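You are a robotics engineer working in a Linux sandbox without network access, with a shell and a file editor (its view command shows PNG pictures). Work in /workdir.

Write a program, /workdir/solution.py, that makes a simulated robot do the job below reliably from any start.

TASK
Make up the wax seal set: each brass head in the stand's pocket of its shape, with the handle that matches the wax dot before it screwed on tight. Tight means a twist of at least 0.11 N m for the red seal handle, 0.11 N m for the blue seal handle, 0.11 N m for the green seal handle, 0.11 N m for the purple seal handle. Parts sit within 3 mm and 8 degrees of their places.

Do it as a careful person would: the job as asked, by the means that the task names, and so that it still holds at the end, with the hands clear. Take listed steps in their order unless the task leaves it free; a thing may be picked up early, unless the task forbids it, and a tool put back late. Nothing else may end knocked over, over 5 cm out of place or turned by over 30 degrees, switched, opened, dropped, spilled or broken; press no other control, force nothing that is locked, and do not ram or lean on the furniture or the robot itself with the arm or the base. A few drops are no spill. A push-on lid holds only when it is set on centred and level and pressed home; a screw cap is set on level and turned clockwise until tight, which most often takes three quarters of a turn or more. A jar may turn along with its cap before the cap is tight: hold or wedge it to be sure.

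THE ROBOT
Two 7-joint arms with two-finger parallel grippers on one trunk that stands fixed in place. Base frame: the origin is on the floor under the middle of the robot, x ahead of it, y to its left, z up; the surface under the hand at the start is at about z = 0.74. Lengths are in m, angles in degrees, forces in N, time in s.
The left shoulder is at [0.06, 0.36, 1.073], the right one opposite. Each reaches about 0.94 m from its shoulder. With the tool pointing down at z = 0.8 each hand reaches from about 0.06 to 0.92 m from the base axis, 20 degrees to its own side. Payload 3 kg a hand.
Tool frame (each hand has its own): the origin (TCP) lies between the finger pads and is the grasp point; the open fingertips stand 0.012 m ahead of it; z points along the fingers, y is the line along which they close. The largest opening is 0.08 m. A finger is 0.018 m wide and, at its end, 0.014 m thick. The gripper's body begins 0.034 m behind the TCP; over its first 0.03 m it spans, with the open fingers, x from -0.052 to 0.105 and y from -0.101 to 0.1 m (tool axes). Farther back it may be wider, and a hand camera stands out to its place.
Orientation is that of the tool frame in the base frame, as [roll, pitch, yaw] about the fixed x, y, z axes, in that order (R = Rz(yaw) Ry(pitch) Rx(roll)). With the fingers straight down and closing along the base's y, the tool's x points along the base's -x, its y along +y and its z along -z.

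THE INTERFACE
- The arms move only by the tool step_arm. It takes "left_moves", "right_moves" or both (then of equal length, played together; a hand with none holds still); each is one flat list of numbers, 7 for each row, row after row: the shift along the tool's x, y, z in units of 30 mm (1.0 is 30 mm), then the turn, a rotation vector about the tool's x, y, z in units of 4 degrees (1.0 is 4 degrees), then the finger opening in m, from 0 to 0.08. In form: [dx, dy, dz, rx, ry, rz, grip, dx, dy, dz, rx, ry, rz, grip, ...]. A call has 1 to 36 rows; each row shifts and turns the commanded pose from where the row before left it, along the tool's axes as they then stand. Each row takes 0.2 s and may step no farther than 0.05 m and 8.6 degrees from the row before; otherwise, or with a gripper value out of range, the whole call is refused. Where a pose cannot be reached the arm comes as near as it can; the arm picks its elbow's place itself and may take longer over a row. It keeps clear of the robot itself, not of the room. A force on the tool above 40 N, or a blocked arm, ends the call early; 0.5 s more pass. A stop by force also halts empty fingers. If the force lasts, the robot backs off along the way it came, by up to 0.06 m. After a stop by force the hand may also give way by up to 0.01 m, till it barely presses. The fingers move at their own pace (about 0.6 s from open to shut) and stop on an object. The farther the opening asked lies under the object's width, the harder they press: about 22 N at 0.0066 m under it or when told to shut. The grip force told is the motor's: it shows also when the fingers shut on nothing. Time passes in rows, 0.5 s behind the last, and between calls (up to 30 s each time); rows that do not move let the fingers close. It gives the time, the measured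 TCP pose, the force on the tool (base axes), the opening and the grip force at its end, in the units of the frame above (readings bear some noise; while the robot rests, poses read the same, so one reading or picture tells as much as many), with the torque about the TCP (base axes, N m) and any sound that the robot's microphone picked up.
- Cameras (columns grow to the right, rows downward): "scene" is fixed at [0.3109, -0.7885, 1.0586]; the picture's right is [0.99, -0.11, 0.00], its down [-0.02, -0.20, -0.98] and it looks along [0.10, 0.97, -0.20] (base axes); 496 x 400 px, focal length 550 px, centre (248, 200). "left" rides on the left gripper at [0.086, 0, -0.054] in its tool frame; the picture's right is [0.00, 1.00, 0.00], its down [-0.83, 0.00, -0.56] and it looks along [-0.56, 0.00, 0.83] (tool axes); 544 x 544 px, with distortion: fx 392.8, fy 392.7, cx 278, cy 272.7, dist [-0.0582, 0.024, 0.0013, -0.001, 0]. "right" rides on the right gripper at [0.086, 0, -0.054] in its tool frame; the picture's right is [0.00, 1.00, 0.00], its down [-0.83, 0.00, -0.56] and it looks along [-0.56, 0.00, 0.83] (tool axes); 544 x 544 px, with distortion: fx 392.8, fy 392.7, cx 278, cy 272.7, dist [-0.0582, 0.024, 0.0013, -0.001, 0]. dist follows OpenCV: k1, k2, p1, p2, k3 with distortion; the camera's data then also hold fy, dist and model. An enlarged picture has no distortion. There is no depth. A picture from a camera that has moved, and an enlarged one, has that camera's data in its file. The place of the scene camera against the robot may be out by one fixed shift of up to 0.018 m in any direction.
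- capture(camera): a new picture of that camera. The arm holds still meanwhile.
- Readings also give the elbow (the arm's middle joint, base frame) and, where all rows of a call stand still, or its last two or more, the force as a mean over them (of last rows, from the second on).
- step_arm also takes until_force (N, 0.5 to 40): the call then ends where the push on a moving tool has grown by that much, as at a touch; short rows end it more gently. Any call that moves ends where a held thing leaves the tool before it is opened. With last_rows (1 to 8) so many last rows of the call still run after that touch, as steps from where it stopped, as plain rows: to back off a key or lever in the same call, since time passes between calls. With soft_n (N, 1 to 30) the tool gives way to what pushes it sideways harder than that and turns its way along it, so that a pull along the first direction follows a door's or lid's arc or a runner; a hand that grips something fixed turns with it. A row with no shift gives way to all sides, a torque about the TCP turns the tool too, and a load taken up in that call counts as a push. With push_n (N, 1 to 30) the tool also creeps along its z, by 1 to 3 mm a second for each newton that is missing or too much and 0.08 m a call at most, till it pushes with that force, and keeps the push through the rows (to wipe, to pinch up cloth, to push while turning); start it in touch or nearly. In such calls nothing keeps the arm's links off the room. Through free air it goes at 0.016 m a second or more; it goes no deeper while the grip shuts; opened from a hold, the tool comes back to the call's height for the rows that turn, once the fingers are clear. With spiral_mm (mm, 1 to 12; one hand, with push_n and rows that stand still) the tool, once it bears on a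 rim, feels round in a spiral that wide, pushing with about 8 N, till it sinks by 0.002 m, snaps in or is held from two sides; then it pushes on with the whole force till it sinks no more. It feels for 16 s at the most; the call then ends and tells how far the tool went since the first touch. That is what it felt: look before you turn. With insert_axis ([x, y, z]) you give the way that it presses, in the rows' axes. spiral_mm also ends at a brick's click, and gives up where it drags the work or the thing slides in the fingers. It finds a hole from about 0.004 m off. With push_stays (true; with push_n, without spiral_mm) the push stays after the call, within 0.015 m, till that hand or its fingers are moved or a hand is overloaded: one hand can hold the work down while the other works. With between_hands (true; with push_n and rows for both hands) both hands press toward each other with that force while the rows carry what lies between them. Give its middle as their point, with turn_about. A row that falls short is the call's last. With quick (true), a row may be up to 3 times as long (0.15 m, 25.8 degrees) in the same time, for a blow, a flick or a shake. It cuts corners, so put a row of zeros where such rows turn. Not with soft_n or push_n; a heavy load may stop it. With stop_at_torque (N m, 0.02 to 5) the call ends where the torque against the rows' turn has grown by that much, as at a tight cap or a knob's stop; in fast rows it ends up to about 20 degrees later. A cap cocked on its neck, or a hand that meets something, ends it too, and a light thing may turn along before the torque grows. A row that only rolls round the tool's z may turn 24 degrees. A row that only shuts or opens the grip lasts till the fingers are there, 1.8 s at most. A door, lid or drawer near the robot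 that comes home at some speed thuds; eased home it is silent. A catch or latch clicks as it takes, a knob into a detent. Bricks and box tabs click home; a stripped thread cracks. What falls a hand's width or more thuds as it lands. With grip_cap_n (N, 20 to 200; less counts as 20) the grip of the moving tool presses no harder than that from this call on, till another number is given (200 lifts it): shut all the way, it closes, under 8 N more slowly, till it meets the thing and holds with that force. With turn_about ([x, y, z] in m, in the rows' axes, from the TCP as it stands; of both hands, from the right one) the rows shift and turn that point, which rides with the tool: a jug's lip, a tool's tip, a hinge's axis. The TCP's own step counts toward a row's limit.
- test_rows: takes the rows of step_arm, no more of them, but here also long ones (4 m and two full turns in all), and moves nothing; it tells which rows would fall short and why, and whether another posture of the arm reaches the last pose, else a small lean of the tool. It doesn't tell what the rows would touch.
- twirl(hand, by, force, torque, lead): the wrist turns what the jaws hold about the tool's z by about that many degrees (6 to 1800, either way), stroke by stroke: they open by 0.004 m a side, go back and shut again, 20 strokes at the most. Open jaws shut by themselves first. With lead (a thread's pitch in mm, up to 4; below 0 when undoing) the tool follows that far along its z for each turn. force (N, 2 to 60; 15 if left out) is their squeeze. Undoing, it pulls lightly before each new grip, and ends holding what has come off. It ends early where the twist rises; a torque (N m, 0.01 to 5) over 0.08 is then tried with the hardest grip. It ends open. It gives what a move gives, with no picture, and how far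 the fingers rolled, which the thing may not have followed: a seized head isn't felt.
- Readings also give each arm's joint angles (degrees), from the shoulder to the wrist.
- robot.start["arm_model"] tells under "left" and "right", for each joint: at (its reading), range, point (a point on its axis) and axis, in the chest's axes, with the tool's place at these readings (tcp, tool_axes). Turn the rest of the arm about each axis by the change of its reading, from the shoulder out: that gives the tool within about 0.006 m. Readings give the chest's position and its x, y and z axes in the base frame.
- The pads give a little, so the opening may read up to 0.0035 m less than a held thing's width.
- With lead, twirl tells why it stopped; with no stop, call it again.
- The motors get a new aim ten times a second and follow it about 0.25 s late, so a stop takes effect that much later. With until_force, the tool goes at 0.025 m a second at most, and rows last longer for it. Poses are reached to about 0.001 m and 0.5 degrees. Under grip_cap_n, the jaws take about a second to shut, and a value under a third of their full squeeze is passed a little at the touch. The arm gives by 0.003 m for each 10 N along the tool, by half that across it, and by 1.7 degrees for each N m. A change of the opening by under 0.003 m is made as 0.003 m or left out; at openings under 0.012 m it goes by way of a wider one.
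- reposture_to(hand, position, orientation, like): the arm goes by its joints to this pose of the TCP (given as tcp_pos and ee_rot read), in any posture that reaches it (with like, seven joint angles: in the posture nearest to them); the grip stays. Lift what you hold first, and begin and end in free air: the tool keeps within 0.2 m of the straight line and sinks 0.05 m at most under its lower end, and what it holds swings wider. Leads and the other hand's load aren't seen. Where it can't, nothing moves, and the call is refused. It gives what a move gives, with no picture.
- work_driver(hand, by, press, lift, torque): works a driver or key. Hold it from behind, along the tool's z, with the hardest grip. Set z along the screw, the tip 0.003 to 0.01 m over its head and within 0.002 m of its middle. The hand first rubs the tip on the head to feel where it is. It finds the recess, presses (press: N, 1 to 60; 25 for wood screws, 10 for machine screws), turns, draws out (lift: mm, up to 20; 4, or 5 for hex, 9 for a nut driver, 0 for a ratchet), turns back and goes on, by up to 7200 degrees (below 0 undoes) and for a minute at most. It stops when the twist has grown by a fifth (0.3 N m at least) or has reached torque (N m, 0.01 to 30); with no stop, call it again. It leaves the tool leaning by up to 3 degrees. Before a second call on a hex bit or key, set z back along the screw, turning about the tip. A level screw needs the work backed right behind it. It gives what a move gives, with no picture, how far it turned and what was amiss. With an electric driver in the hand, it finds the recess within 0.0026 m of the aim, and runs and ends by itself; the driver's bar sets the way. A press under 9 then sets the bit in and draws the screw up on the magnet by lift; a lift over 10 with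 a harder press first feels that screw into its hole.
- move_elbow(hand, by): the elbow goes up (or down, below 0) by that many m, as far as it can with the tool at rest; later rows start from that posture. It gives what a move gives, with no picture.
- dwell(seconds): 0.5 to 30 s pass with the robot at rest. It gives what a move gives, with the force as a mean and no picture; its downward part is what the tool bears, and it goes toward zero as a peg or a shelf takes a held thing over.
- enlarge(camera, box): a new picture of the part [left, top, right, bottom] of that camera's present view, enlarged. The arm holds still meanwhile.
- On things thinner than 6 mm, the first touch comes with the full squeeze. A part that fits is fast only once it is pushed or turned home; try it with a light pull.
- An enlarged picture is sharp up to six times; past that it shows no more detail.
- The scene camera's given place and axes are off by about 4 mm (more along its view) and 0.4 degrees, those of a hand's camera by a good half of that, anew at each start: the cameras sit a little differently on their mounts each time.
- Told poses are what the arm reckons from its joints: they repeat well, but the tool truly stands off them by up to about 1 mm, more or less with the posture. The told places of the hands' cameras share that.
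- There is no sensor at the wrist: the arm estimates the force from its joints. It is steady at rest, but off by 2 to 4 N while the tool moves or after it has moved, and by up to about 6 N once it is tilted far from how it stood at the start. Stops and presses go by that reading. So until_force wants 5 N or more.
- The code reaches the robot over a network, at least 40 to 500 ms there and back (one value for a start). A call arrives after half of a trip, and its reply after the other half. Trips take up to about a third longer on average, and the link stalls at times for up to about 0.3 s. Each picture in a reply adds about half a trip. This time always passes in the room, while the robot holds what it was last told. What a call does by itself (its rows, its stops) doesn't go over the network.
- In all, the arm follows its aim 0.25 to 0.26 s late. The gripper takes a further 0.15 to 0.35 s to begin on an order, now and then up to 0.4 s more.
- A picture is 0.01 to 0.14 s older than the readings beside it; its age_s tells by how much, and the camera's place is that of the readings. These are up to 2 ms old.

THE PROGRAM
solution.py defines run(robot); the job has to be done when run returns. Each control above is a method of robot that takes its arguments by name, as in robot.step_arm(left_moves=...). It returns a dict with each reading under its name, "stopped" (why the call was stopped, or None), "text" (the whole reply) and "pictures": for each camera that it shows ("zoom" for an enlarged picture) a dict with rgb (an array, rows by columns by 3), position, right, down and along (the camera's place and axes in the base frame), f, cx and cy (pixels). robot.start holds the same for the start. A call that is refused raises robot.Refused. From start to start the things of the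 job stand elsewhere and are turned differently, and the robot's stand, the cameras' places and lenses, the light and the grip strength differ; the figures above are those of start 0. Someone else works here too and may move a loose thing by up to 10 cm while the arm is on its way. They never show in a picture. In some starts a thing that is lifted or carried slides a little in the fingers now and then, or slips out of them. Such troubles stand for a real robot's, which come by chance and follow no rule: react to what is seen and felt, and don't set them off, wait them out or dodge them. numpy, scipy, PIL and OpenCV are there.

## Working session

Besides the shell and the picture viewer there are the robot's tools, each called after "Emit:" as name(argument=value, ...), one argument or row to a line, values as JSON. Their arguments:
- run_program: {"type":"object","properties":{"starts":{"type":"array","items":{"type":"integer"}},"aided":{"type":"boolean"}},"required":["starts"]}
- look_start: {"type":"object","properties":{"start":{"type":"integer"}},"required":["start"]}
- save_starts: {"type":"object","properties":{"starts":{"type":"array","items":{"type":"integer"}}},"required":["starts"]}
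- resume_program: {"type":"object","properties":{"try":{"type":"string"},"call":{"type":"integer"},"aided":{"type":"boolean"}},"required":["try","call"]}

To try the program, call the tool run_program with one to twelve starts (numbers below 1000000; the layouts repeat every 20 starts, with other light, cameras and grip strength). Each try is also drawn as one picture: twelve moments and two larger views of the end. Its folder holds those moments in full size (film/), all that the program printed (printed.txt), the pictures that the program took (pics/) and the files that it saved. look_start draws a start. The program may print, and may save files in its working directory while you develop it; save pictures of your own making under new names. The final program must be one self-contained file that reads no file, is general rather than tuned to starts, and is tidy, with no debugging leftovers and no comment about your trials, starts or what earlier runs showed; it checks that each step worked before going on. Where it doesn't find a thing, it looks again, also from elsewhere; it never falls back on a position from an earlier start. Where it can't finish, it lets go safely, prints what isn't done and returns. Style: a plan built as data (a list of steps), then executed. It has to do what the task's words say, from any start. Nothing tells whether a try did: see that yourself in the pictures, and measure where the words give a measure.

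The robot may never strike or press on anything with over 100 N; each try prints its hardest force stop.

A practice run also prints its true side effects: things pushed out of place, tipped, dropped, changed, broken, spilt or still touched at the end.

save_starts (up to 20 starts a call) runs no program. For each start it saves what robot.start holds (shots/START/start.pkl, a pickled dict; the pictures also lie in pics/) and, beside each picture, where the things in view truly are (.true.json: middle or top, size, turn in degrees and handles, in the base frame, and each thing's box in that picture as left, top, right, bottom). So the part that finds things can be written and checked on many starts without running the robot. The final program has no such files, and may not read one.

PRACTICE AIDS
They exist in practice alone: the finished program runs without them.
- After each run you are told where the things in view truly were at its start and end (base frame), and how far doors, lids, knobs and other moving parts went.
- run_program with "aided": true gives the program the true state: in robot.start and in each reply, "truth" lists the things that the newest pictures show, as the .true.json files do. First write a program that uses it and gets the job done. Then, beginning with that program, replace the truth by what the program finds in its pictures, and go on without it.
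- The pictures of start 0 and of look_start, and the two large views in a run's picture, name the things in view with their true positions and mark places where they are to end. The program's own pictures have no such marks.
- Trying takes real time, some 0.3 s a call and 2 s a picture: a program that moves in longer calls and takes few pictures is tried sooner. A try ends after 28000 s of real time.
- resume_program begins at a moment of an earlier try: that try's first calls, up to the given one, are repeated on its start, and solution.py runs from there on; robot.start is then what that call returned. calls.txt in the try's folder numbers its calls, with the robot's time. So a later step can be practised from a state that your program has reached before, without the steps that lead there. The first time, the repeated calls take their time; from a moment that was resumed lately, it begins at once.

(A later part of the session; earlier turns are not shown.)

```bash
cd /workdir && ls && wc -l src/*.py dev/*.py && cat src/a_geometry.py src/b_things.py
```

```text
dev
pics
runs
shots
show.py
solution.py
src
start0
v
  111 src/a_geometry.py
  179 src/b_things.py
  160 src/c_arm.py
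  254 src/d_vision.py
   60 dev/base.py
   29 dev/collect.py
   13 dev/data.py
   23 dev/e1.py
   35 dev/e2.py
   29 dev/e3.py
    9 dev/e4.py
    9 dev/e5.py
   10 dev/e6.py
   18 dev/e7.py
   23 dev/e8.py
   25 dev/m1.py
   78 dev/m2.py
   60 dev/m3.py
   31 dev/m4.py
   22 dev/mont.py
   19 dev/rec.py
   21 dev/side.py
   12 dev/t1.py
   31 dev/t2.py
   11 dev/t3.py
   17 dev/t4.py
   26 dev/t5.py
 1315 total
"""Makes up the wax seal set: each brass head in its pocket, its handle screwed on tight.

Lengths are in mm and angles in degrees. A pose is a 4 x 4 matrix, in the base frame unless its name says otherwise.
"""
from collections import namedtuple
from functools import cached_property
from itertools import product

import cv2
import numpy as np
from numpy.linalg import inv, norm
from scipy.optimize import linear_sum_assignment
from scipy.spatial import ConvexHull
from scipy.spatial.transform import Rotation

# ---------------------------------------------------------------- geometry

UP = np.array([0., 0., 1.])
DOWN = np.diag([-1., 1., -1., 1.])


def shift(x=0., y=0., z=0.):
    pose = np.eye(4)
    pose[:3, 3] = x, y, z
    return pose


def turn(x=0., y=0., z=0.):
    """The turn by this rotation vector."""
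    pose = np.eye(4)
    pose[:3, :3] = Rotation.from_rotvec([x, y, z], degrees=True).as_matrix()
    return pose


def to_pose(six):
    return shift(*six[:3]) @ turn(*six[3:])


def to_six(pose):
    return np.r_[pose[:3, 3], Rotation.from_matrix(pose[:3, :3]).as_rotvec(degrees=True)]


def carry(pose, points):
    return np.asarray(points, float) @ pose[:3, :3].T + pose[:3, 3]


def unit(vectors):
    return vectors / (norm(vectors, axis=-1, keepdims=True) + 1e-12)


def angle(a, b):
    return np.degrees(np.arccos(np.clip(unit(a) @ unit(b), -1, 1)))


def bearing(vector):
    return np.degrees(np.arctan2(vector[1], vector[0]))


def wrap(degrees):
    return (degrees + 180) % 360 - 180


def swing(a, b):
    """The rotation vector of the least turn that takes direction a to direction b."""
    return unit(np.cross(a, b)) * angle(a, b)


def tilt(pose):
    return angle(pose[:3, 2], UP)


def tool_pose(target, yaw, lean=0., target_in_tool=(0, 0, 0)):
    """The tool pointing down, leaning about its y, with the target at the given place in its own frame."""
    return shift(*target) @ turn(z=yaw) @ DOWN @ turn(y=lean) @ shift(*np.negative(target_in_tool))


def ngon(sides, a, b=None, phase=0.):
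    t = (np.arange(sides) + phase) * 2 * np.pi / sides
    return np.c_[a * np.cos(t), (b or a) * np.sin(t)]


def layer(polygon, z):
    return np.c_[polygon, np.full(len(polygon), float(z))]


def box(x, y, z):
    return np.array([(i, j, k) for i in x for j in y for k in z], float)


def outward(polygon):
    """The outward normal of each side of an anticlockwise polygon."""
    sides = np.roll(polygon, -1, 0) - polygon
    return unit(np.c_[sides[:, 1], -sides[:, 0]])


def widen(polygon, by):
    after = outward(polygon)
    before = np.roll(after, 1, 0)
    return polygon + by * (after + before) / (1 + (after * before).sum(1))[:, None]


def hull(points):
    """The indices of the convex hull of plane points, anticlockwise."""
    return cv2.convexHull(points.astype(np.float32), returnPoints=False)[:, 0]


def beyond(polygon, points):
    """How far each point lies outside a convex, anticlockwise polygon (below 0: inside)."""
    normals = outward(polygon)
    return (points @ normals.T - (polygon * normals).sum(1)).max(1)


# ---------------------------------------------------------------- what the things look like

def log_ratio(a, b):
    return np.log((a + 8) / (b + 8))


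def brassy(rgb):
    red, green, blue = np.moveaxis(rgb, -1, 0)
    return log_ratio(np.minimum(red, 1.3 * green), blue) - 3 * np.maximum(log_ratio(green, red), 0)


def dark(rgb):
    return -np.log(rgb[..., 1] + 10)


def tint(rgb, colour):
    """How strongly pixels show one of the four colours of the wax and the handles (above 0: they do)."""
    red, green, blue = np.moveaxis(rgb, -1, 0)
    return {'red': lambda: np.minimum(log_ratio(red, np.maximum(green, blue)), 2.5 * log_ratio(blue, 0.7 * green)),
            'blue': lambda: np.minimum(log_ratio(blue, green), 2 * log_ratio(green, 0.95 * red)),
            'green': lambda: np.minimum(log_ratio(green, red), 2 * log_ratio(green, blue)),
            'purple': lambda: np.minimum(log_ratio(blue, red) * 2, log_ratio(red, green) * 2)}[colour]()


class Solid:
    """A body made of convex parts. Each part has a mark: a function of colour that is higher on it than beside it."""

    def __init__(self, parts, marks=None):
        self.parts, self.marks = parts, marks
        self.points = np.vstack(parts)
        self.bounds = np.array([self.points.min(0), self.points.max(0)])
        self.faces = [np.unique(ConvexHull(part).equations.round(3), axis=0) for part in parts]

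    @cached_property
    def skin(self):
        """Points on and just under the surface, 4 mm apart at the most."""
        axes = [np.linspace(low, high, int((high - low) / 4) + 2) for low, high in self.bounds.T]
        grid = np.stack(np.meshgrid(*axes), -1).reshape(-1, 3)
        depth = np.min([(grid @ faces[:, :3].T + faces[:, 3]).max(1) for faces in self.faces], axis=0)
        return np.r_[self.points, grid[(depth < 0.2) & (depth > -3)]]

    def outline(self, view, pose):
        """Points on the outline (own frame), their outward directions in the picture, and their marks."""
        step = max(3, view.scale(pose[:3, 3]))
        pixels = [view.project(carry(pose, part)) for part in self.parts]
        rims = [hull(part) for part in pixels]
        pieces = []
        for i, rim in enumerate(rims):
            points, at, normals = trace(self.parts[i][rim], pixels[i][rim], step)
            free = np.ones(len(at), bool)
            for j in set(range(len(rims))) - {i}:
                free &= beyond(pixels[j][rims[j]], at + 2 * normals) > 0
            pieces.append((points[free], normals[free], self.marks[i]))
        return pieces

    def hides(self, eye, points, margin):
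        """Which points the body covers from the eye (all in its own frame)."""
        hidden = np.zeros(len(points), bool)
        for faces in self.faces:
            near = faces[:, :3] @ eye + faces[:, 3] - margin
            far = points @ faces[:, :3].T + faces[:, 3] - margin
            crossing = near / np.where(near == far, 1e-9, near - far)
            enters = np.where(near > 0, np.where(far < 0, crossing, 2), 0).max(1)
            leaves = np.where((near <= 0) & (far > 0), crossing, 1).min(1)
            hidden |= enters < leaves
        return hidden


def trace(points, pixels, step):
    """Evenly spaced points round a polygon that is given in space and in the picture, with its normals there."""
    lengths = norm(np.roll(pixels, -1, 0) - pixels, axis=1)
    starts = np.r_[0, np.cumsum(lengths)]
    along = np.arange(step / 2, starts[-1], max(step, starts[-1] / 400))
    side = np.searchsorted(starts, along) - 1
    t = ((along - starts[side]) / lengths[side])[:, None]
    points, at = (a[side] * (1 - t) + np.roll(a, -1, 0)[side] * t for a in (points, pixels))
    return points, at, outward(pixels)[side]


def lathe(profile):
    return np.vstack([layer(ngon(24, radius), z) for radius, z in profile])


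def slab(polygon, bottom, top):
    return np.r_[layer(polygon, bottom), layer(polygon, top)]


HALF_HEART = np.array([(0, -15.54), (8.57, -7.41), (14.28, 0.32), (15.49, 6.52), (12.71, 12.1), (7.73, 13.95),
                       (3.08, 12.39), (0, 9.04)])
SHAPES = {'square': ngon(4, 16.26, phase=0.5), 'heart': np.r_[HALF_HEART, HALF_HEART[-2:0:-1] * [-1, 1]],
          'hexagon': ngon(6, 14.5), 'oval': ngon(14, 16.5, 11.23)}
SYMMETRY = {'square': 4, 'heart': 1, 'hexagon': 6, 'oval': 2}
COLOURS = ('red', 'blue', 'green', 'purple')
HANDLE_PROFILE = [(7.85, 0), (7.9, 13.2), (7.5, 14.2), (8.5, 16.9), (6.07, 21.2), (6.07, 27), (7.2, 32.6), (9.8, 42.6),
                  (13, 53.4), (13.72, 60.5), (13.72, 67.5), (11.3, 74.1), (5.8, 78.4)]
TABLE, MAT, HOLDER = 740., 749., 761.                 # heights of their tops
MAT_SIZE, STAND_SIZE = np.array([780., 235.]), np.array([235., 80., 26.])
POCKET_DEPTH, COLLAR_TOP, STUD_TOP, PITCH = 7., 21., 30., 1.25
POCKETS = {shape: shift(55 * (i - 1.5), 11, -POCKET_DEPTH) for i, shape in enumerate(SHAPES)}
DOTS = {shape: np.array([pocket[0, 3], -23, 1]) for shape, pocket in POCKETS.items()}


def head_solid(shape):
    """A seal head, from the middle of its face up to the tip of its stud."""
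    halves = [HALF_HEART, HALF_HEART * [-1, 1]] if shape == 'heart' else [SHAPES[shape]]
    parts = [slab(half, 0, 16) for half in halves]
    parts += [lathe([(7.35, 16), (6.95, COLLAR_TOP)]), lathe([(3.95, COLLAR_TOP), (3.95, 28), (2.9, STUD_TOP)])]
    return Solid(parts, [brassy] * len(parts))


def handle_solid(colour):
    """A handle, from the foot of its brass ferrule up."""
    parts = [lathe(HANDLE_PROFILE[a:b + 1]) for a, b in ((0, 1), (2, 4), (4, 5), (5, 6), (6, 7), (7, 12))]
    return Solid(parts, [brassy] + [lambda rgb: tint(rgb, colour)] * 5)


class StandSolid(Solid):
    """The stand, from the middle of its top. The pale floors of its pockets count as part of its outline."""

    def __init__(self):
        arc = 4 * ngon(12, 1)[:4]
        corner = STAND_SIZE[:2] / 2 - 4 + arc
        rim = np.vstack([corner, corner[::-1] * [-1, 1], -corner, corner[::-1] * [1, -1]])
        super().__init__([slab(rim, -STAND_SIZE[2], 0)], [dark])

    def outline(self, view, pose):
        pieces = [(points[::2], normals[::2], mark) for points, normals, mark in super().outline(view, pose)]
        for shape, polygon in SHAPES.items():
            rims = [carry(POCKETS[shape], rim) for rim in (layer(widen(polygon, 0.62), POCKET_DEPTH), layer(polygon, 0.4))]
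            pixels = [view.project(carry(pose, rim)) for rim in rims]
            for i in (0, 1):
                points, at, normals = trace(rims[i], pixels[i], max(3, view.scale(pose[:3, 3])))
                other = pixels[1 - i].astype(np.float32)
                seen = np.array([cv2.pointPolygonTest(other, tuple(p), False) > 0 for p in at], bool)
                pieces.append((points[seen], normals[seen], dark))
        return pieces


def finger_boxes(opening):
    """The fingers as boxes (lowest and highest corner) in the tool frame."""
    steps = ((9, 14.5, -5, 12), (10.5, 21, -15, -5), (10.5, 26, -34, -15))
    return [np.sort([(-x, side * opening / 2, back), (x, side * (opening / 2 + y), front)], axis=0)
            for side in (-1, 1) for x, y, back, front in steps]


BODY_BOXES = list(np.array([((-24, -101, -100), (24, 101, -34)),        # the hand
                            ((-54, -26, -95), (-24, 26, -45)),          # the box on its back
                            ((24, -22, -110), (107, 22, -46)),          # the camera
                            ((107, -22, -95), (123, 22, -57)),
                            ((-60, -60, -300), (60, 60, -100))], float))  # the wrist


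class Thing:
    """Something on the table. Its pose is None while it is lost. It rides along with what it is `on`."""

    def __init__(self, name, solid, kind=None, symmetry=0):
        self.name, self.solid, self.kind, self.symmetry = name, solid, kind, symmetry
        self.local = self.on = self.last_seen = None

    def put(self, pose, on=None):
        self.on, self.local = on, pose if on is None else inv(on.pose) @ pose
        return self

    def lose(self):
        if self.pose is not None:
            self.last_seen = self.middle
        self.local = self.on = None

    @property
    def pose(self):
        if self.on is None:
            return self.local
        return None if self.on.pose is None else self.on.pose @ self.local

    @property
    def middle(self):
        return carry(self.pose, self.solid.bounds.mean(0))
```

```bash
cd /workdir && cat src/c_arm.py src/d_vision.py
```

```text
# ---------------------------------------------------------------- the robot

class Setback(Exception):
    """A step did not work out and may be tried again."""


class View:
    """A picture of a hand's camera, free of distortion."""

    def __init__(self, picture, arm):
        self.rgb = cv2.GaussianBlur(picture['rgb'].astype(np.float32), (0, 0), 0.9)
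        self.size = np.array(self.rgb.shape[1::-1])
        self.f = picture['f']
        self.centre = np.array([picture['cx'], picture['cy']]) - 0.5
        self.told = camera_pose(picture)
        self.arm = arm
        self.fingers = Thing('fingers', Solid([box(*corners.T) for corners in finger_boxes(arm.opening)])).put(arm.pose)

    @property
    def camera(self):
        return self.told @ self.arm.mount

    def project(self, points):
        ahead = carry(inv(self.camera), points)
        return ahead[..., :2] / np.maximum(ahead[..., 2:], 1) * self.f + self.centre

    def ray(self, pixel):
        return unit(self.camera[:3, :3] @ np.r_[(pixel - self.centre) / self.f, 1])

    def at_height(self, pixel, z):
        eye, ray = self.camera[:3, 3], self.ray(pixel)
        return eye + ray * (z - eye[2]) / ray[2]

    def scale(self, point):
        """Pixels to the mm at this point."""
        return self.f / max(carry(inv(self.camera), point)[2], 1)

    def sample(self, pixels):
        pixels = pixels.astype(np.float32)
        return cv2.remap(self.rgb, pixels[..., 0], pixels[..., 1], cv2.INTER_LINEAR, borderMode=cv2.BORDER_REPLICATE)


def camera_pose(picture):
    pose = shift(*np.multiply(picture['position'], 1000))
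    pose[:3, :3] = Rotation.from_matrix(np.c_[picture['right'], picture['down'], picture['along']]).as_matrix()
    return pose


class Arm:
    """One arm with its gripper and camera. `mount` is how the camera truly sits against its told place."""

    def __init__(self, robot, hand, readings):
        self.robot, self.hand, self.readings = robot, hand, readings
        self.side = 1 if hand == 'right' else -1
        model, picture = robot.start['arm_model'][hand], robot.start['pictures'][hand]
        self.shoulder = np.add(readings['chest position'], model['point'][0]) * 1000
        self.lens = picture['f'], np.array([picture['cx'], picture['cy']]), np.array(picture['rgb'].shape[1::-1])
        self.camera_in_tool = inv(self.pose) @ camera_pose(picture)
        self.mount = np.eye(4)
        self.calibrated = False
        self.grip = 80.
        self.rest = tool_pose((400, -650 * self.side, 1000), 0)

    def read(self, name):
        return np.array(self.readings[f'{self.hand}_{name}'], float)

    @property
    def pose(self):
        pose = shift(*self.read('tcp_pos') * 1000)
        pose[:3, :3] = Rotation.from_euler('xyz', self.read('ee_rot'), degrees=True).as_matrix()
        return pose

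    @property
    def opening(self):
        return float(self.read('opening')) * 1000

    def heading(self, point):
        return bearing(point - self.shoulder)

    def stretch(self, pose):
        """How far the flange is from the shoulder with the tool at this pose."""
        return norm(carry(pose, (0, 0, -210)) - self.shoulder)

    def split(self, pose):
        """A pose as the wrist's roll from the middle of its range, the tool's yaw, and its swing from straight down."""
        off_plumb = swing(-UP, pose[:3, 2])
        yaw = bearing((turn(*-off_plumb) @ pose @ DOWN)[:3, 0])
        middle = self.heading(carry(pose, (0, 0, -210))) + 45 * self.side
        roll = wrap(yaw - middle)
        return roll, middle + roll, off_plumb

    def path(self, start, goals, step, degrees):
        """Poses from start through the goals, in straight lines, with the wrist inside its range."""
        poses = [start]
        for goal in goals:
            a, b = (np.r_[pose[:3, 3], self.split(pose)[2], self.split(pose)[1]] for pose in (poses[-1], goal))
            count = int(max(norm((b - a)[:3]) / step, (norm((b - a)[3:6]) + abs(b[6] - a[6])) / degrees)) + 1
            poses += [to_pose(c[:6]) @ turn(z=c[6]) @ DOWN for c in np.linspace(a, b, count + 1)[1:]]
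        return poses

    def rows(self, poses):
        steps = [to_six(inv(a) @ b) / [30, 30, 30, 4, 4, 4] for a, b in zip(poses, poses[1:])]
        return [float(value) for step in steps for value in (*step, self.grip / 1000)]

    def within_reach(self, pose):
        """The pose, drawn in towards the shoulder if it is too far out."""
        inwards = unit((self.shoulder - pose[:3, 3]) * [1, 1, 0])
        return shift(*inwards * max(self.stretch(pose) - 760, 0)) @ pose

    def reaches(self, *goals):
        rows = self.rows(self.path(self.pose, goals, 150, 45))
        return 'fall short' not in self.robot.test_rows(**{self.hand + '_moves': rows})['text']

    def play(self, poses, **options):
        """Goes through poses that begin at the present one. Returns whether it got to the last one."""
        for first in range(0, len(poses) - 1, 36):
            rows = self.rows(poses[first:first + 37])
            self.readings.update(self.robot.step_arm(**{self.hand + '_moves': rows}, **options))
            if self.readings['stopped']:
                return False
        miss = to_six(inv(poses[-1]) @ self.pose)
        return norm(miss[:3]) < 10 and norm(miss[3:]) < 5

    def move(self, *goals, step=40., **options):
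        return self.play(self.path(self.pose, goals, step, 8), **options)

    def go(self, *goals, **options):
        if not self.move(*goals, **options):
            raise Setback(f'the {self.hand} hand did not get through ({self.readings["stopped"] or "out of reach"})')

    def ease(self, goal, back, distances, tolerance):
        """Nears the goal in stages, against the direction `back`, and takes out the sideways error at each."""
        for i, distance in enumerate([*distances, *distances[-1:] * 4]):
            miss = self.pose[:3, 3] - goal[:3, 3]
            if i >= len(distances) and norm(miss - back * (miss @ back)) < tolerance:
                break
            self.go(shift(*back * distance) @ goal, step=5, until_force=9)

    def roll(self, degrees, lead=0., **options):
        """Turns about the tool's z (clockwise above 0), advancing by the lead for each turn."""
        angles = np.linspace(0, degrees, int(abs(degrees) / 23.5) + 2)
        return self.play([self.pose @ shift(z=lead * a / 360) @ turn(z=a) for a in angles], **options)

        self.grip = opening
        self.play([self.pose] * 2)

    def look(self, target=None, radius=45.):
        """A picture of what lies within the radius of the target, or of the camera's whole view."""
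        f, centre, size = self.lens
        corner, width = np.zeros(2), size
        if target is not None:
            ahead = carry(inv(self.pose @ self.camera_in_tool @ self.mount), target)
            width = np.full(2, np.clip(2 * f * radius / ahead[2], 90, size.min()))
            corner = np.clip(centre + f * ahead[:2] / ahead[2] - width / 2, 0, size - width)
        corner = corner.astype(int)
        reply = self.robot.enlarge(camera=self.hand, box=[int(v) for v in (*corner, *(corner + width.astype(int)))])
        return View(reply['pictures']['zoom'], self)


# ---------------------------------------------------------------- measuring things in pictures

def unhidden(view, points, others):
    """Which points lie in the picture and are covered neither by the fingers nor by the other things."""
    pixels = view.project(points)
    seen = ((pixels > 4) & (pixels < view.size - 5)).all(1)
    for thing in (view.fingers, *others):
        back = inv(thing.pose)
        seen[seen] = ~thing.solid.hides(carry(back, view.camera[:3, 3]), carry(back, points[seen]), 1.2)
    return seen


def visible_outline(solid, view, pose, others):
    pieces = solid.outline(view, pose)
    points, normals = (np.vstack([piece[i] for piece in pieces]) for i in (0, 1))
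    marks = np.array([mark for own, _, mark in pieces for _ in own])
    seen = unhidden(view, carry(pose, points), others)
    return points[seen], normals[seen], marks[seen]


def marked(colours, marks):
    values = np.zeros(colours.shape[:-1], np.float32)
    for mark in set(marks):
        values[marks == mark] = mark(colours[marks == mark])
    return values


def slide_outline(view, pixels, normals, marks, reach, scale):
    """Shifts an outline as a whole to where it fits best. Returns each point's way along its normal."""
    steps = np.linspace(-reach, reach, 2 * int(reach / scale / 1.5) + 3)
    shifts = np.stack(np.meshgrid(steps, steps), -1).reshape(-1, 2)
    inner, outer = (marked(view.sample((pixels + side * 1.5 * scale * normals)[:, None] + shifts), marks)
                    for side in (-1, 1))
    score = np.clip(inner - outer, -0.4, 0.4).mean(0) - 0.02 * norm(shifts, axis=1) / reach
    return normals @ shifts[score.argmax()], np.ones(len(pixels), bool)


def find_edges(view, pixels, normals, marks, reach):
    """For each point of an outline, the way along its normal to the best edge, and whether there is one."""
    reach = max(int(reach), 3)
    ways = np.arange(-reach - 3, reach + 4)
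    colours = view.sample(pixels[:, None] + ways[:, None] * normals[:, None])
    values = marked(colours, marks)
    logs = np.log(colours + 25)
    slope = (norm(colours[:, 2:] - colours[:, :-2], axis=2) / (colours[:, 1:-1].mean(2) + 40)
             + norm(logs[:, 2:] - logs[:, :-2], axis=2))[:, 2:-2]
    ways = ways[3:-3]
    merit = slope * (0.15 + np.clip((values[:, :-6] - values[:, 6:]) / 0.3, 0, 1)) * np.exp(-0.5 * (ways / reach) ** 2)
    peaks = (slope[:, 1:-1] >= slope[:, :-2]) & (slope[:, 1:-1] >= slope[:, 2:])
    best, rows = (merit[:, 1:-1] * peaks).argmax(1) + 1, np.arange(len(pixels))
    before, peak, after = (slope[rows, best + i] for i in (-1, 0, 1))
    between = np.clip(0.5 * (before - after) / np.minimum(before - 2 * peak + after, -1e-6), -0.5, 0.5)
    return ways[best] + between, (peak > 0.1) & peaks[rows, best - 1]


def fit(solid, views, guess, spread, others=(), slide=0., frame=None, calibrate=False):
    """Lays a body's outline on the edges in the views. Returns its pose and the share of the outline that was found.

    The spread tells how far the pose may stray from the guess along and about the axes of the frame (by default
    the base's axes, at the body's middle). With calibrate, the camera's mount is fitted too.
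    """
    pose, arm, share = guess, views[0].arm, 0.
    if frame is None:
        frame = shift(*carry(guess, solid.bounds.mean(0)))
    mount_spread = (3, 3, 6, 0.3, 0.3, 0.3) if calibrate else (1e-3,) * 6
    stiffness = 1 / np.r_[spread, mount_spread, (0.25, 0.25, 0.25, 0.08) * len(views)] ** 2
    for stage, reach in enumerate([slide] * (slide > 0) + [3.5, 2.5, 1.5, 1., 1.]):
        blocks, gaps, found, grain = [], [], [], []
        for i, view in enumerate(views):
            points, normals, marks = visible_outline(solid, view, pose, others)
            if len(points) < 15:
                continue
            pixels, to_camera = view.project(carry(pose, points)), inv(view.camera) @ frame
            points = carry(inv(frame) @ pose, points)
            ahead = carry(to_camera, points)
            scales = view.f / ahead[:, 2]
            if slide and stage == 0:
                ways, there = slide_outline(view, pixels, normals, marks, reach * scales.mean(), scales.mean())
            else:
                ways, there = find_edges(view, pixels, normals, marks, reach * scales.mean())
            push = np.c_[normals, -(normals * ahead[:, :2]).sum(1) / ahead[:, 2]]
            own = push @ to_camera[:3, :3]
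            block = np.zeros((len(points), len(stiffness)))
            block[:, :12] = np.c_[own, np.radians(np.cross(points, own)), -push, -np.radians(np.cross(ahead, push))]
            block[:, 12 + 4 * i:16 + 4 * i] = np.c_[push, np.ones(len(push))]
            blocks.append(block), gaps.append(ways / scales), found.append(there), grain.append(1 / scales)
        if not blocks:
            return guess, 0.
        slopes, gaps, found, grain = (np.concatenate(a) for a in (blocks, gaps, found, grain))
        strayed = np.r_[to_six(inv(frame) @ pose @ inv(guess) @ frame), to_six(arm.mount) * calibrate, np.zeros(4 * len(views))]
        rest, noise = gaps, np.maximum(0.15 * reach, 0.4 * grain)
        for width in (4, 2, 1, 1):
            weights = found / (1 + (rest / noise / width) ** 2) / noise ** 2
            change = np.linalg.solve(slopes.T @ (slopes * weights[:, None]) + np.diag(stiffness),
                                     slopes.T @ (weights * gaps) - stiffness * strayed)
            rest = gaps - slopes @ change
        pose = frame @ to_pose(change[:6]) @ inv(frame) @ pose
        if calibrate:
            arm.mount = arm.mount @ to_pose(change[6:12])
        share = np.mean(found & (abs(rest) < np.maximum(0.35, 1.2 * grain)))
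    return pose, share


Patch = namedtuple('Patch', 'point area pixels')


def patches_of(view, kind, z, others, strictness=1.):
    """The patches of brass or of a colour, apart from the other things; places and areas are taken at height z."""
    mask = brassy(view.rgb) > 0.8 * strictness if kind == 'brass' else tint(view.rgb, kind) > 0.5 * strictness - 0.2
    mask, scale = mask.astype(np.uint8), view.f / abs(view.camera[2, 3] - z)
    for thing in others:
        if (carry(inv(view.camera) @ thing.pose, thing.solid.points)[:, 2] > 20).all():
            for part in thing.solid.parts:
                pixels = view.project(carry(thing.pose, part))
                rim = [pixels[hull(pixels)].round().astype(np.int32)]
                cv2.fillPoly(mask, rim, 0)
                cv2.polylines(mask, rim, True, 0, max(int(3 * scale), 7))
    mask = cv2.morphologyEx(mask, cv2.MORPH_OPEN, np.ones((3 + 2 * int(scale / 4),) * 2, np.uint8))
    join = 1 + 2 * int(scale * (2 if kind == 'brass' else 5) + 0.5)
    count, labels = cv2.connectedComponents(cv2.dilate(mask, np.ones((join, join), np.uint8)))
    patches = []
    for label in range(1, count):
        pixels = np.argwhere((labels == label) & (mask > 0))[:, ::-1].astype(np.float32)
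        if len(pixels) > 20 and view.ray(pixels.mean(0))[2] < -0.3:
            point = view.at_height(pixels.mean(0), z)
            patches.append(Patch(point, cv2.contourArea(pixels[hull(pixels)]) / view.scale(point) ** 2, pixels))
    return [patch for patch in patches if 150 < patch.area < 2200]


def attitudes(spacing, spins):
    """Rotations that tilt the z axis every way but upside down, each with these spins about it."""
    tilts = [(slope * np.cos(t), slope * np.sin(t), 0) for slope in np.arange(0, 135, spacing)
             for t in np.linspace(0, 2 * np.pi, int(360 * np.sin(np.radians(slope)) / spacing) + 1, endpoint=False)]
    tilts = Rotation.from_rotvec(tilts, degrees=True).as_matrix()
    return np.concatenate([tilts @ turn(z=spin)[:3, :3] for spin in spins])


def guesses(thing, views, patches):
    """A few poses, unlike each other, in which the thing would show as these patches in these views."""
    planes = []
    for view, (_, _, pixels) in zip(views, patches):
        for direction in ngon(24, 1):
            touch = pixels[(pixels @ direction).argmax()]
            normal = unit(view.camera[:3, :3] @ np.r_[direction, -direction @ (touch - view.centre) / view.f])
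            planes.append(np.r_[normal, normal @ view.camera[:3, 3]])
    normals, offsets = np.hsplit(np.array(planes), [3])
    if thing.symmetry:
        points, rotations = thing.solid.points, attitudes(10, np.arange(0, 360 / thing.symmetry, 10))
    else:
        points, rotations = np.vstack(thing.solid.parts[1:]), attitudes(6, [0])
    corners = points[ConvexHull(points).vertices].T.astype(np.float32)
    room = offsets.T - np.array([((normal @ rotations).astype(np.float32) @ corners).max(1) for normal in normals]).T
    places = room @ np.linalg.pinv(normals).T
    poses = []
    for i in np.argsort(abs(room - places @ normals.T).mean(1))[:300]:
        pose = shift(*places[i])
        pose[:3, :3] = rotations[i]
        if len(poses) < 4 and all(norm(to_six(inv(other) @ pose)[3:]) > 25 for other in poses):
            poses.append(pose)
    return poses


def recognise(things, views, place, others):
    """Which of these things of one kind lies near the place, and how: (share of its outline found, thing, pose)."""
    best = 0., None, None
    for strictness in (1., 0.7, 0.5):
        masked = [other for other in others if other.kind == things[0].kind or other.kind in COLOURS]
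        patches = [patches_of(view, things[0].kind, place[2], masked, strictness) for view in views]
        if all(patches):
            patches = [min(found, key=lambda patch: norm(patch.point - place)) for found in patches]
            for thing in things:
                for guess in guesses(thing, views, patches):
                    rest = [other for other in others if other is not thing]
                    pose, share = fit(thing.solid, views, guess, (3, 3, 3, 10, 10, 10), rest, slide=3)
                    if 0.4 < share < 0.8:
                        pose, share = fit(thing.solid, views, pose, (3, 3, 3, 10, 10, 10), rest)
                    best = max(best, (share, thing, pose), key=lambda result: result[0])
        if best[0] > 0.8:
            break
    return best


# ---------------------------------------------------------------- the table from above

CELL = 3.
GRID = np.stack(np.meshgrid(np.arange(200, 1000, CELL), np.arange(-650, 700, CELL), indexing='ij'), -1)


def from_above(view, z):
    """A view's colours on the grid at this height, and where it shows them."""
    points = layer(GRID.reshape(-1, 2), z)
    seen = unhidden(view, points, ()).reshape(GRID.shape[:2])
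    seen = cv2.erode(seen.astype(np.uint8), np.ones((5, 5), np.uint8)) > 0
    return view.sample(view.project(points).reshape(GRID.shape)), seen


def place_pattern(maps, pattern, radius, yaws, z):
    """The pose at which a pattern (weights for each map at x, y of its own) matches the maps best."""
    half = int(radius / CELL)
    around = np.stack(np.meshgrid(*[np.arange(-half, half + 1) * CELL] * 2, indexing='ij'), -1)
    best = -np.inf, None
    for yaw in yaws:
        weights = pattern(*np.moveaxis(around @ turn(z=yaw)[:2, :2], -1, 0))
        score = sum(cv2.filter2D(m.astype(np.float32), -1, w.astype(np.float32), borderType=cv2.BORDER_CONSTANT)
                    for m, w in zip(maps, weights))
        if score.max() > best[0]:
            best = score.max(), shift(*GRID.reshape(-1, 2)[score.argmax()], z) @ turn(z=yaw)
    return best[1]


def find_mat(views):
    """The mat is a little warmer in colour than the table round it."""
    total = count = 0
    for view in views:
        colours, seen = from_above(view, MAT)
        warmth = log_ratio(colours[..., 0], colours[..., 2])
        seen &= (abs(warmth - np.median(warmth[seen])) < 0.25) & (abs(log_ratio(colours[..., 0], colours[..., 1])) < 0.16)
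        near = [cv2.blur(a.astype(np.float32), (17, 17)) for a in (warmth * seen, seen)]
        total, count = total + seen * np.clip(warmth - near[0] / (near[1] + 1e-6), -0.05, 0.05), count + seen

    def pattern(x, y):
        outside = np.maximum(abs(x) - MAT_SIZE[0] / 2, abs(y) - MAT_SIZE[1] / 2)
        return [-np.sign(outside) * (abs(outside) < 12)]

    maps = [total / np.maximum(count, 1)]
    rough = place_pattern(maps, pattern, 430, np.arange(60, 121, 2), MAT)
    return place_pattern(maps, pattern, 430, bearing(rough[:3, 0]) + np.arange(-1.5, 2, 0.5), MAT)


def find_stand(views):
    """The stand is a dark brown bar with a row of pockets and a row of coloured dots."""
    top = MAT + STAND_SIZE[2]
    total = count = 0
    for view in views:
        colours, seen = from_above(view, top)
        wax = np.clip(np.max([tint(colours, colour) for colour in COLOURS], axis=0) / 0.3 - 0.5, 0, 1)
        wood = np.clip((0.85 - colours[..., 1] / np.percentile(colours[seen, 1], 70)) / 0.25, 0, 1)
        wood *= (1 - wax) * (brassy(colours) < 0.7) * (colours[..., 0] > 0.95 * colours[..., 2])
        total, count = total + seen * np.array([wood, wax]), count + seen

    def pattern(x, y):
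        outside = np.maximum(abs(x) - STAND_SIZE[0] / 2, abs(y) - STAND_SIZE[1] / 2)
        pockets = np.min([np.hypot(x - p[0, 3], y - p[1, 3]) for p in POCKETS.values()], axis=0)
        dots = np.min([np.hypot(x - d[0], y - d[1]) for d in DOTS.values()], axis=0)
        wood, rim = (outside < 0) & (pockets > 15) & (dots > 11), (outside > 0) & (outside < 25)
        holes = (pockets < 10) | (dots < 9)
        return [wood / wood.sum() - 0.6 * rim / rim.sum() - 0.4 * holes / holes.sum(),
                0.5 * ((dots < 9) / (dots < 9).sum() - wood / wood.sum())]

    maps = total / np.maximum(count, 1)
    rough = place_pattern(maps, pattern, 160, np.arange(0, 360, 5), top)
    return place_pattern(maps, pattern, 160, bearing(rough[:3, 0]) + np.arange(-4, 5), top)
```

```bash
cd /workdir && cat dev/rec.py dev/data.py dev/t1.py dev/t2.py dev/collect.py dev/mont.py
```

```text
# ---- development harness
import pickle as _pk, time as _tm
class Recorder:
    def __init__(s,robot):
        s._r=robot; s.start=robot.start; s.Refused=robot.Refused; s.log=[('start',{},robot.start)]; s.truth={}; s._see(robot.start)
    def _see(s,r):
        for t in r.get('truth') or []: s.truth[t['name']]=t
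    def __getattr__(s,n):
        def f(**k):
            try: r=getattr(s._r,n)(**k)
            except s.Refused as e:
                s.log.append((n,k,str(e))); print('REFUSED',n,str(e)[:200]); raise
            s._see(r); s.log.append((n,k,r))
            if r.get('stopped'): print('   [call %d stopped: %s]'%(len(s.log)-1,str(r['stopped'])[:150]))
            return r
        return f
    def dump(s):
        _pk.dump(s.log,open('log.pkl','wb'))
import sys,glob,pickle,types; sys.path.insert(0,'/workdir/dev')
from mont import mont
import numpy as np,cv2
np.set_printoptions(precision=2,suppress=True,linewidth=200)
S=types.ModuleType('S'); exec(compile(''.join(open(f).read() for f in sorted(glob.glob('/workdir/src/*.py'))),'/tmp/sol.py','exec'),S.__dict__)
open('/tmp/sol.py','w').write(''.join(open(f).read() for f in sorted(glob.glob('/workdir/src/*.py'))))
def sets(): return sorted(glob.glob('/workdir/runs/01[12]_start*'),key=lambda s:int(s.split('start')[1]))
def load(d):
    log=pickle.load(open(d+'/log.pkl','rb'));tags,truth=pickle.load(open(d+'/tags.pkl','rb'))
    rb=types.SimpleNamespace(start=log[0][2]);arms={h:S.Arm(rb,h,dict(rb.start)) for h in('left','right')};V={}
    for tag,i,h,T,op in tags:
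        v=S.View(log[i][2]['pictures']['zoom'],arms[h]);v.tool=T;v.opening=op;v.fingers=S.Thing('f',S.Solid([S.box(*c.T) for c in S.finger_boxes(op)])).put(T);v.raw=log[i][2]['pictures']['zoom']['rgb'];V.setdefault(tag.replace(' seal',''),[]).append(v)
    return V,{k.replace(' seal',''):t for k,t in truth.items()},arms
from data import *
import time
for d in sets():
    V,T,A=load(d);t0=time.time()
    M=S.find_mat(V['survey']);t1=time.time();P=S.find_stand(V['survey']);t2=time.time()
    def err(P,t,m=360):
        return np.r_[P[:2,3]-np.array(t['centre'][:2])*1e3,(S.bearing(P[:3,0])-t['yaw']+m/2)%m-m/2]
    print(d[-2:],'mat',err(M,T['beige project mat'],180),'stand',err(P,T['wax stand']),'%.1f %.1f'%(t1-t0,t2-t1))
    for h,a in A.items():
        vs=[v for v in V['stand'] if v.arm is a];t0=time.time()
        Q,s=S.fit(S.StandSolid(),vs,P,(6,6,.7,4,4,4),slide=12,calibrate=True)
        print('    ',h,len(vs),'%.2f'%s,err(Q,T['wax stand']),'z %.2f tilt %.2f'%(Q[2,3],S.tilt(Q)),'mount',S.to_six(a.mount),'%.1f'%(time.time()-t0))
from data import *
import time,sys
def draw(v,solid,P,others=()):
    im=v.rgb.clip(0,255).astype(np.uint8);p,n,m=S.visible_outline(solid,v,P,others)
    for q in v.project(S.carry(P,p)): cv2.circle(im,tuple(np.round(q).astype(int)),1,(255,0,255),-1)
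    return im
if __name__=='__main__':
  ims=[];rng=np.random.default_rng(int(sys.argv[1]));aug=int(sys.argv[1])>0
  H=[S.Thing(s,S.head_solid(s),'brass',S.SYMMETRY[s]) for s in S.SHAPES];N={c:S.Thing(c,S.handle_solid(c),c) for c in S.COLOURS}
  for d in sets():
    V,T,A=load(d)
    if aug:
        G={h:np.exp(rng.uniform(-.09,.09,3)+rng.uniform(-.4,.35)) for h in A}
        for k in V:
            for v in V[k]: v.rgb=np.minimum(v.rgb*G[v.arm.hand],255).astype(np.float32)
    P=S.find_stand(V['survey']);M=S.find_mat(V['survey'])
    def err(P,t,m=360): return np.r_[P[:2,3]-np.array(t['centre'][:2])*1e3,(S.bearing(P[:3,0])-t['yaw']+m/2)%m-m/2]
    out=['%d,%d'%(abs(err(M,T['beige project mat'],180)).max(),abs(err(P,T['wax stand'])).max())]
    for h,a in A.items(): Q,s=S.fit(S.StandSolid(),[v for v in V['stand'] if v.arm is a],P,(6,6,.7,4,4,4),slide=12,calibrate=True);out.append('%.2f'%s)
    stand=S.Thing('stand',S.StandSolid()).put(Q)
    C={k:np.array(t['centre'])*1e3 for k,t in T.items() if k.endswith(' head') or k.endswith(' handle')}
    for k in sorted(C,key=lambda k:k[-3:]):
        vs=V[k];head=k.endswith('head');kind='brass' if head else k.split()[0];t0=time.time()
        ps=[p for v in V['survey'] for p in S.patches_of(v,kind,762 if head else 805,[]) if S.norm((p.point-C[k])[:2])<25]
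        s,t,p=S.recognise(H if head else [N[kind]],vs,C[k],[stand])
        if t is None: out.append('NONE '+k);continue
        e=S.carry(p,(0,0,15 if head else 39.5))-C[k]
        out.append('%s%s%s %.2f'%('' if ps else 'NOBLOB','' if t.name==k.split()[0] and S.norm(e)<2.6 and abs(S.tilt(p)-T[k]['tilt'])<2.5 else '!!!!',t.name[:3],s))
        if s<.8 : ims+=[draw(v,t.solid,p,[stand]) for v in vs]
    print(d[-2:],' '.join(out))
  if ims: mont(ims[:18],6,'../v/a.png',310)
def run(robot):
    R=Recorder(robot); rd=dict(robot.start); tags=[]
    arms={h:Arm(R,h,rd) for h in('left','right')}
    def use(a):
        for o in arms.values():
            if o is not a and norm(o.aim[:3,3]-o.rest[:3,3])>30: o.go(o.rest,step=45)
    def shot(a,tag,T,*z):
        use(a)
        if not a.reaches(T): print('no reach',tag,a.hand,round(a.stretch(T))); return
        ok=a.move(T,step=45); a.look(*z); tags.append((tag,len(R.log)-1,a.hand,a.pose,a.opening))
        if not ok: print('miss',tag,to_six(inv(T)@a.pose).round(1))
    try:
        for h,ys in (('right',(-80,-300)),('left',(140,360))):
            a=arms[h]
            for y in ys: shot(a,'survey',tool_pose((520,y,1150),0,26,(86,0,-54)))
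        t=R.truth['wax seal stand'];S=np.array(t['centre'])*1e3+[0,0,13]
        for h in ('left','right'):
            a=arms[h];az=a.heading(S)
            for dy,lean,p in ((-75,0,(-60,0,170)),(0,22,(-50,0,150)),(85,0,(-60,0,170)),(180,25,(-50,0,150))):
                shot(a,'stand',tool_pose(S,az+dy*a.side,lean,p))
            for n,t in list(R.truth.items()):
                if not(n.endswith('seal head') or n.endswith('seal handle')):continue
                P=np.array(t['centre'])*1e3
                if (norm(P-arms['left'].shoulder)<norm(P-arms['right'].shoulder))!=(h=='left'):continue
                az=a.heading(P)
                for dy in(-50,50): shot(a,n,tool_pose(P,az+dy,0,(-30,0,130 if 'head' in n else 110)),P,45 if 'head' in n else 60)
    finally:
        R.dump();_pk.dump((tags,R.truth),open('tags.pkl','wb'))
        print('t',rd['time_s'],len(tags))
import cv2,numpy as np
def mont(ims,cols,path,size=None,labels=None):
    out=[]
    for i,im in enumerate(ims):
        if im.ndim==2: im=np.dstack([im]*3)
        im=np.ascontiguousarray(im[...,::-1]).astype(np.uint8)
        S=size or 544
        k=S/max(im.shape[:2]); im=cv2.resize(im,None,fx=k,fy=k,interpolation=cv2.INTER_AREA)
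        im=cv2.copyMakeBorder(im[:S,:S],0,max(0,S-im.shape[0]),0,max(0,S-im.shape[1]),0)
        if labels: cv2.putText(im,str(labels[i]),(4,16),0,0.5,(0,0,255),1,cv2.LINE_AA)
        out.append(im)
    while len(out)%cols: out.append(np.zeros_like(out[0]))
    cv2.imwrite(path,np.vstack([np.hstack(out[i:i+cols]) for i in range(0,len(out),cols)]))
import pickle
def load(run,name='shots.pkl'):
    import glob
    S=pickle.load(open(glob.glob(f'/workdir/runs/{run}*/{name}')[0],'rb'))
    D={}
    for t,r in S:
        for c,p in r['pictures'].items():
            p=dict(p); p['r']={k:v for k,v in r.items() if k!='pictures'}; D[t]=p
    return D
```

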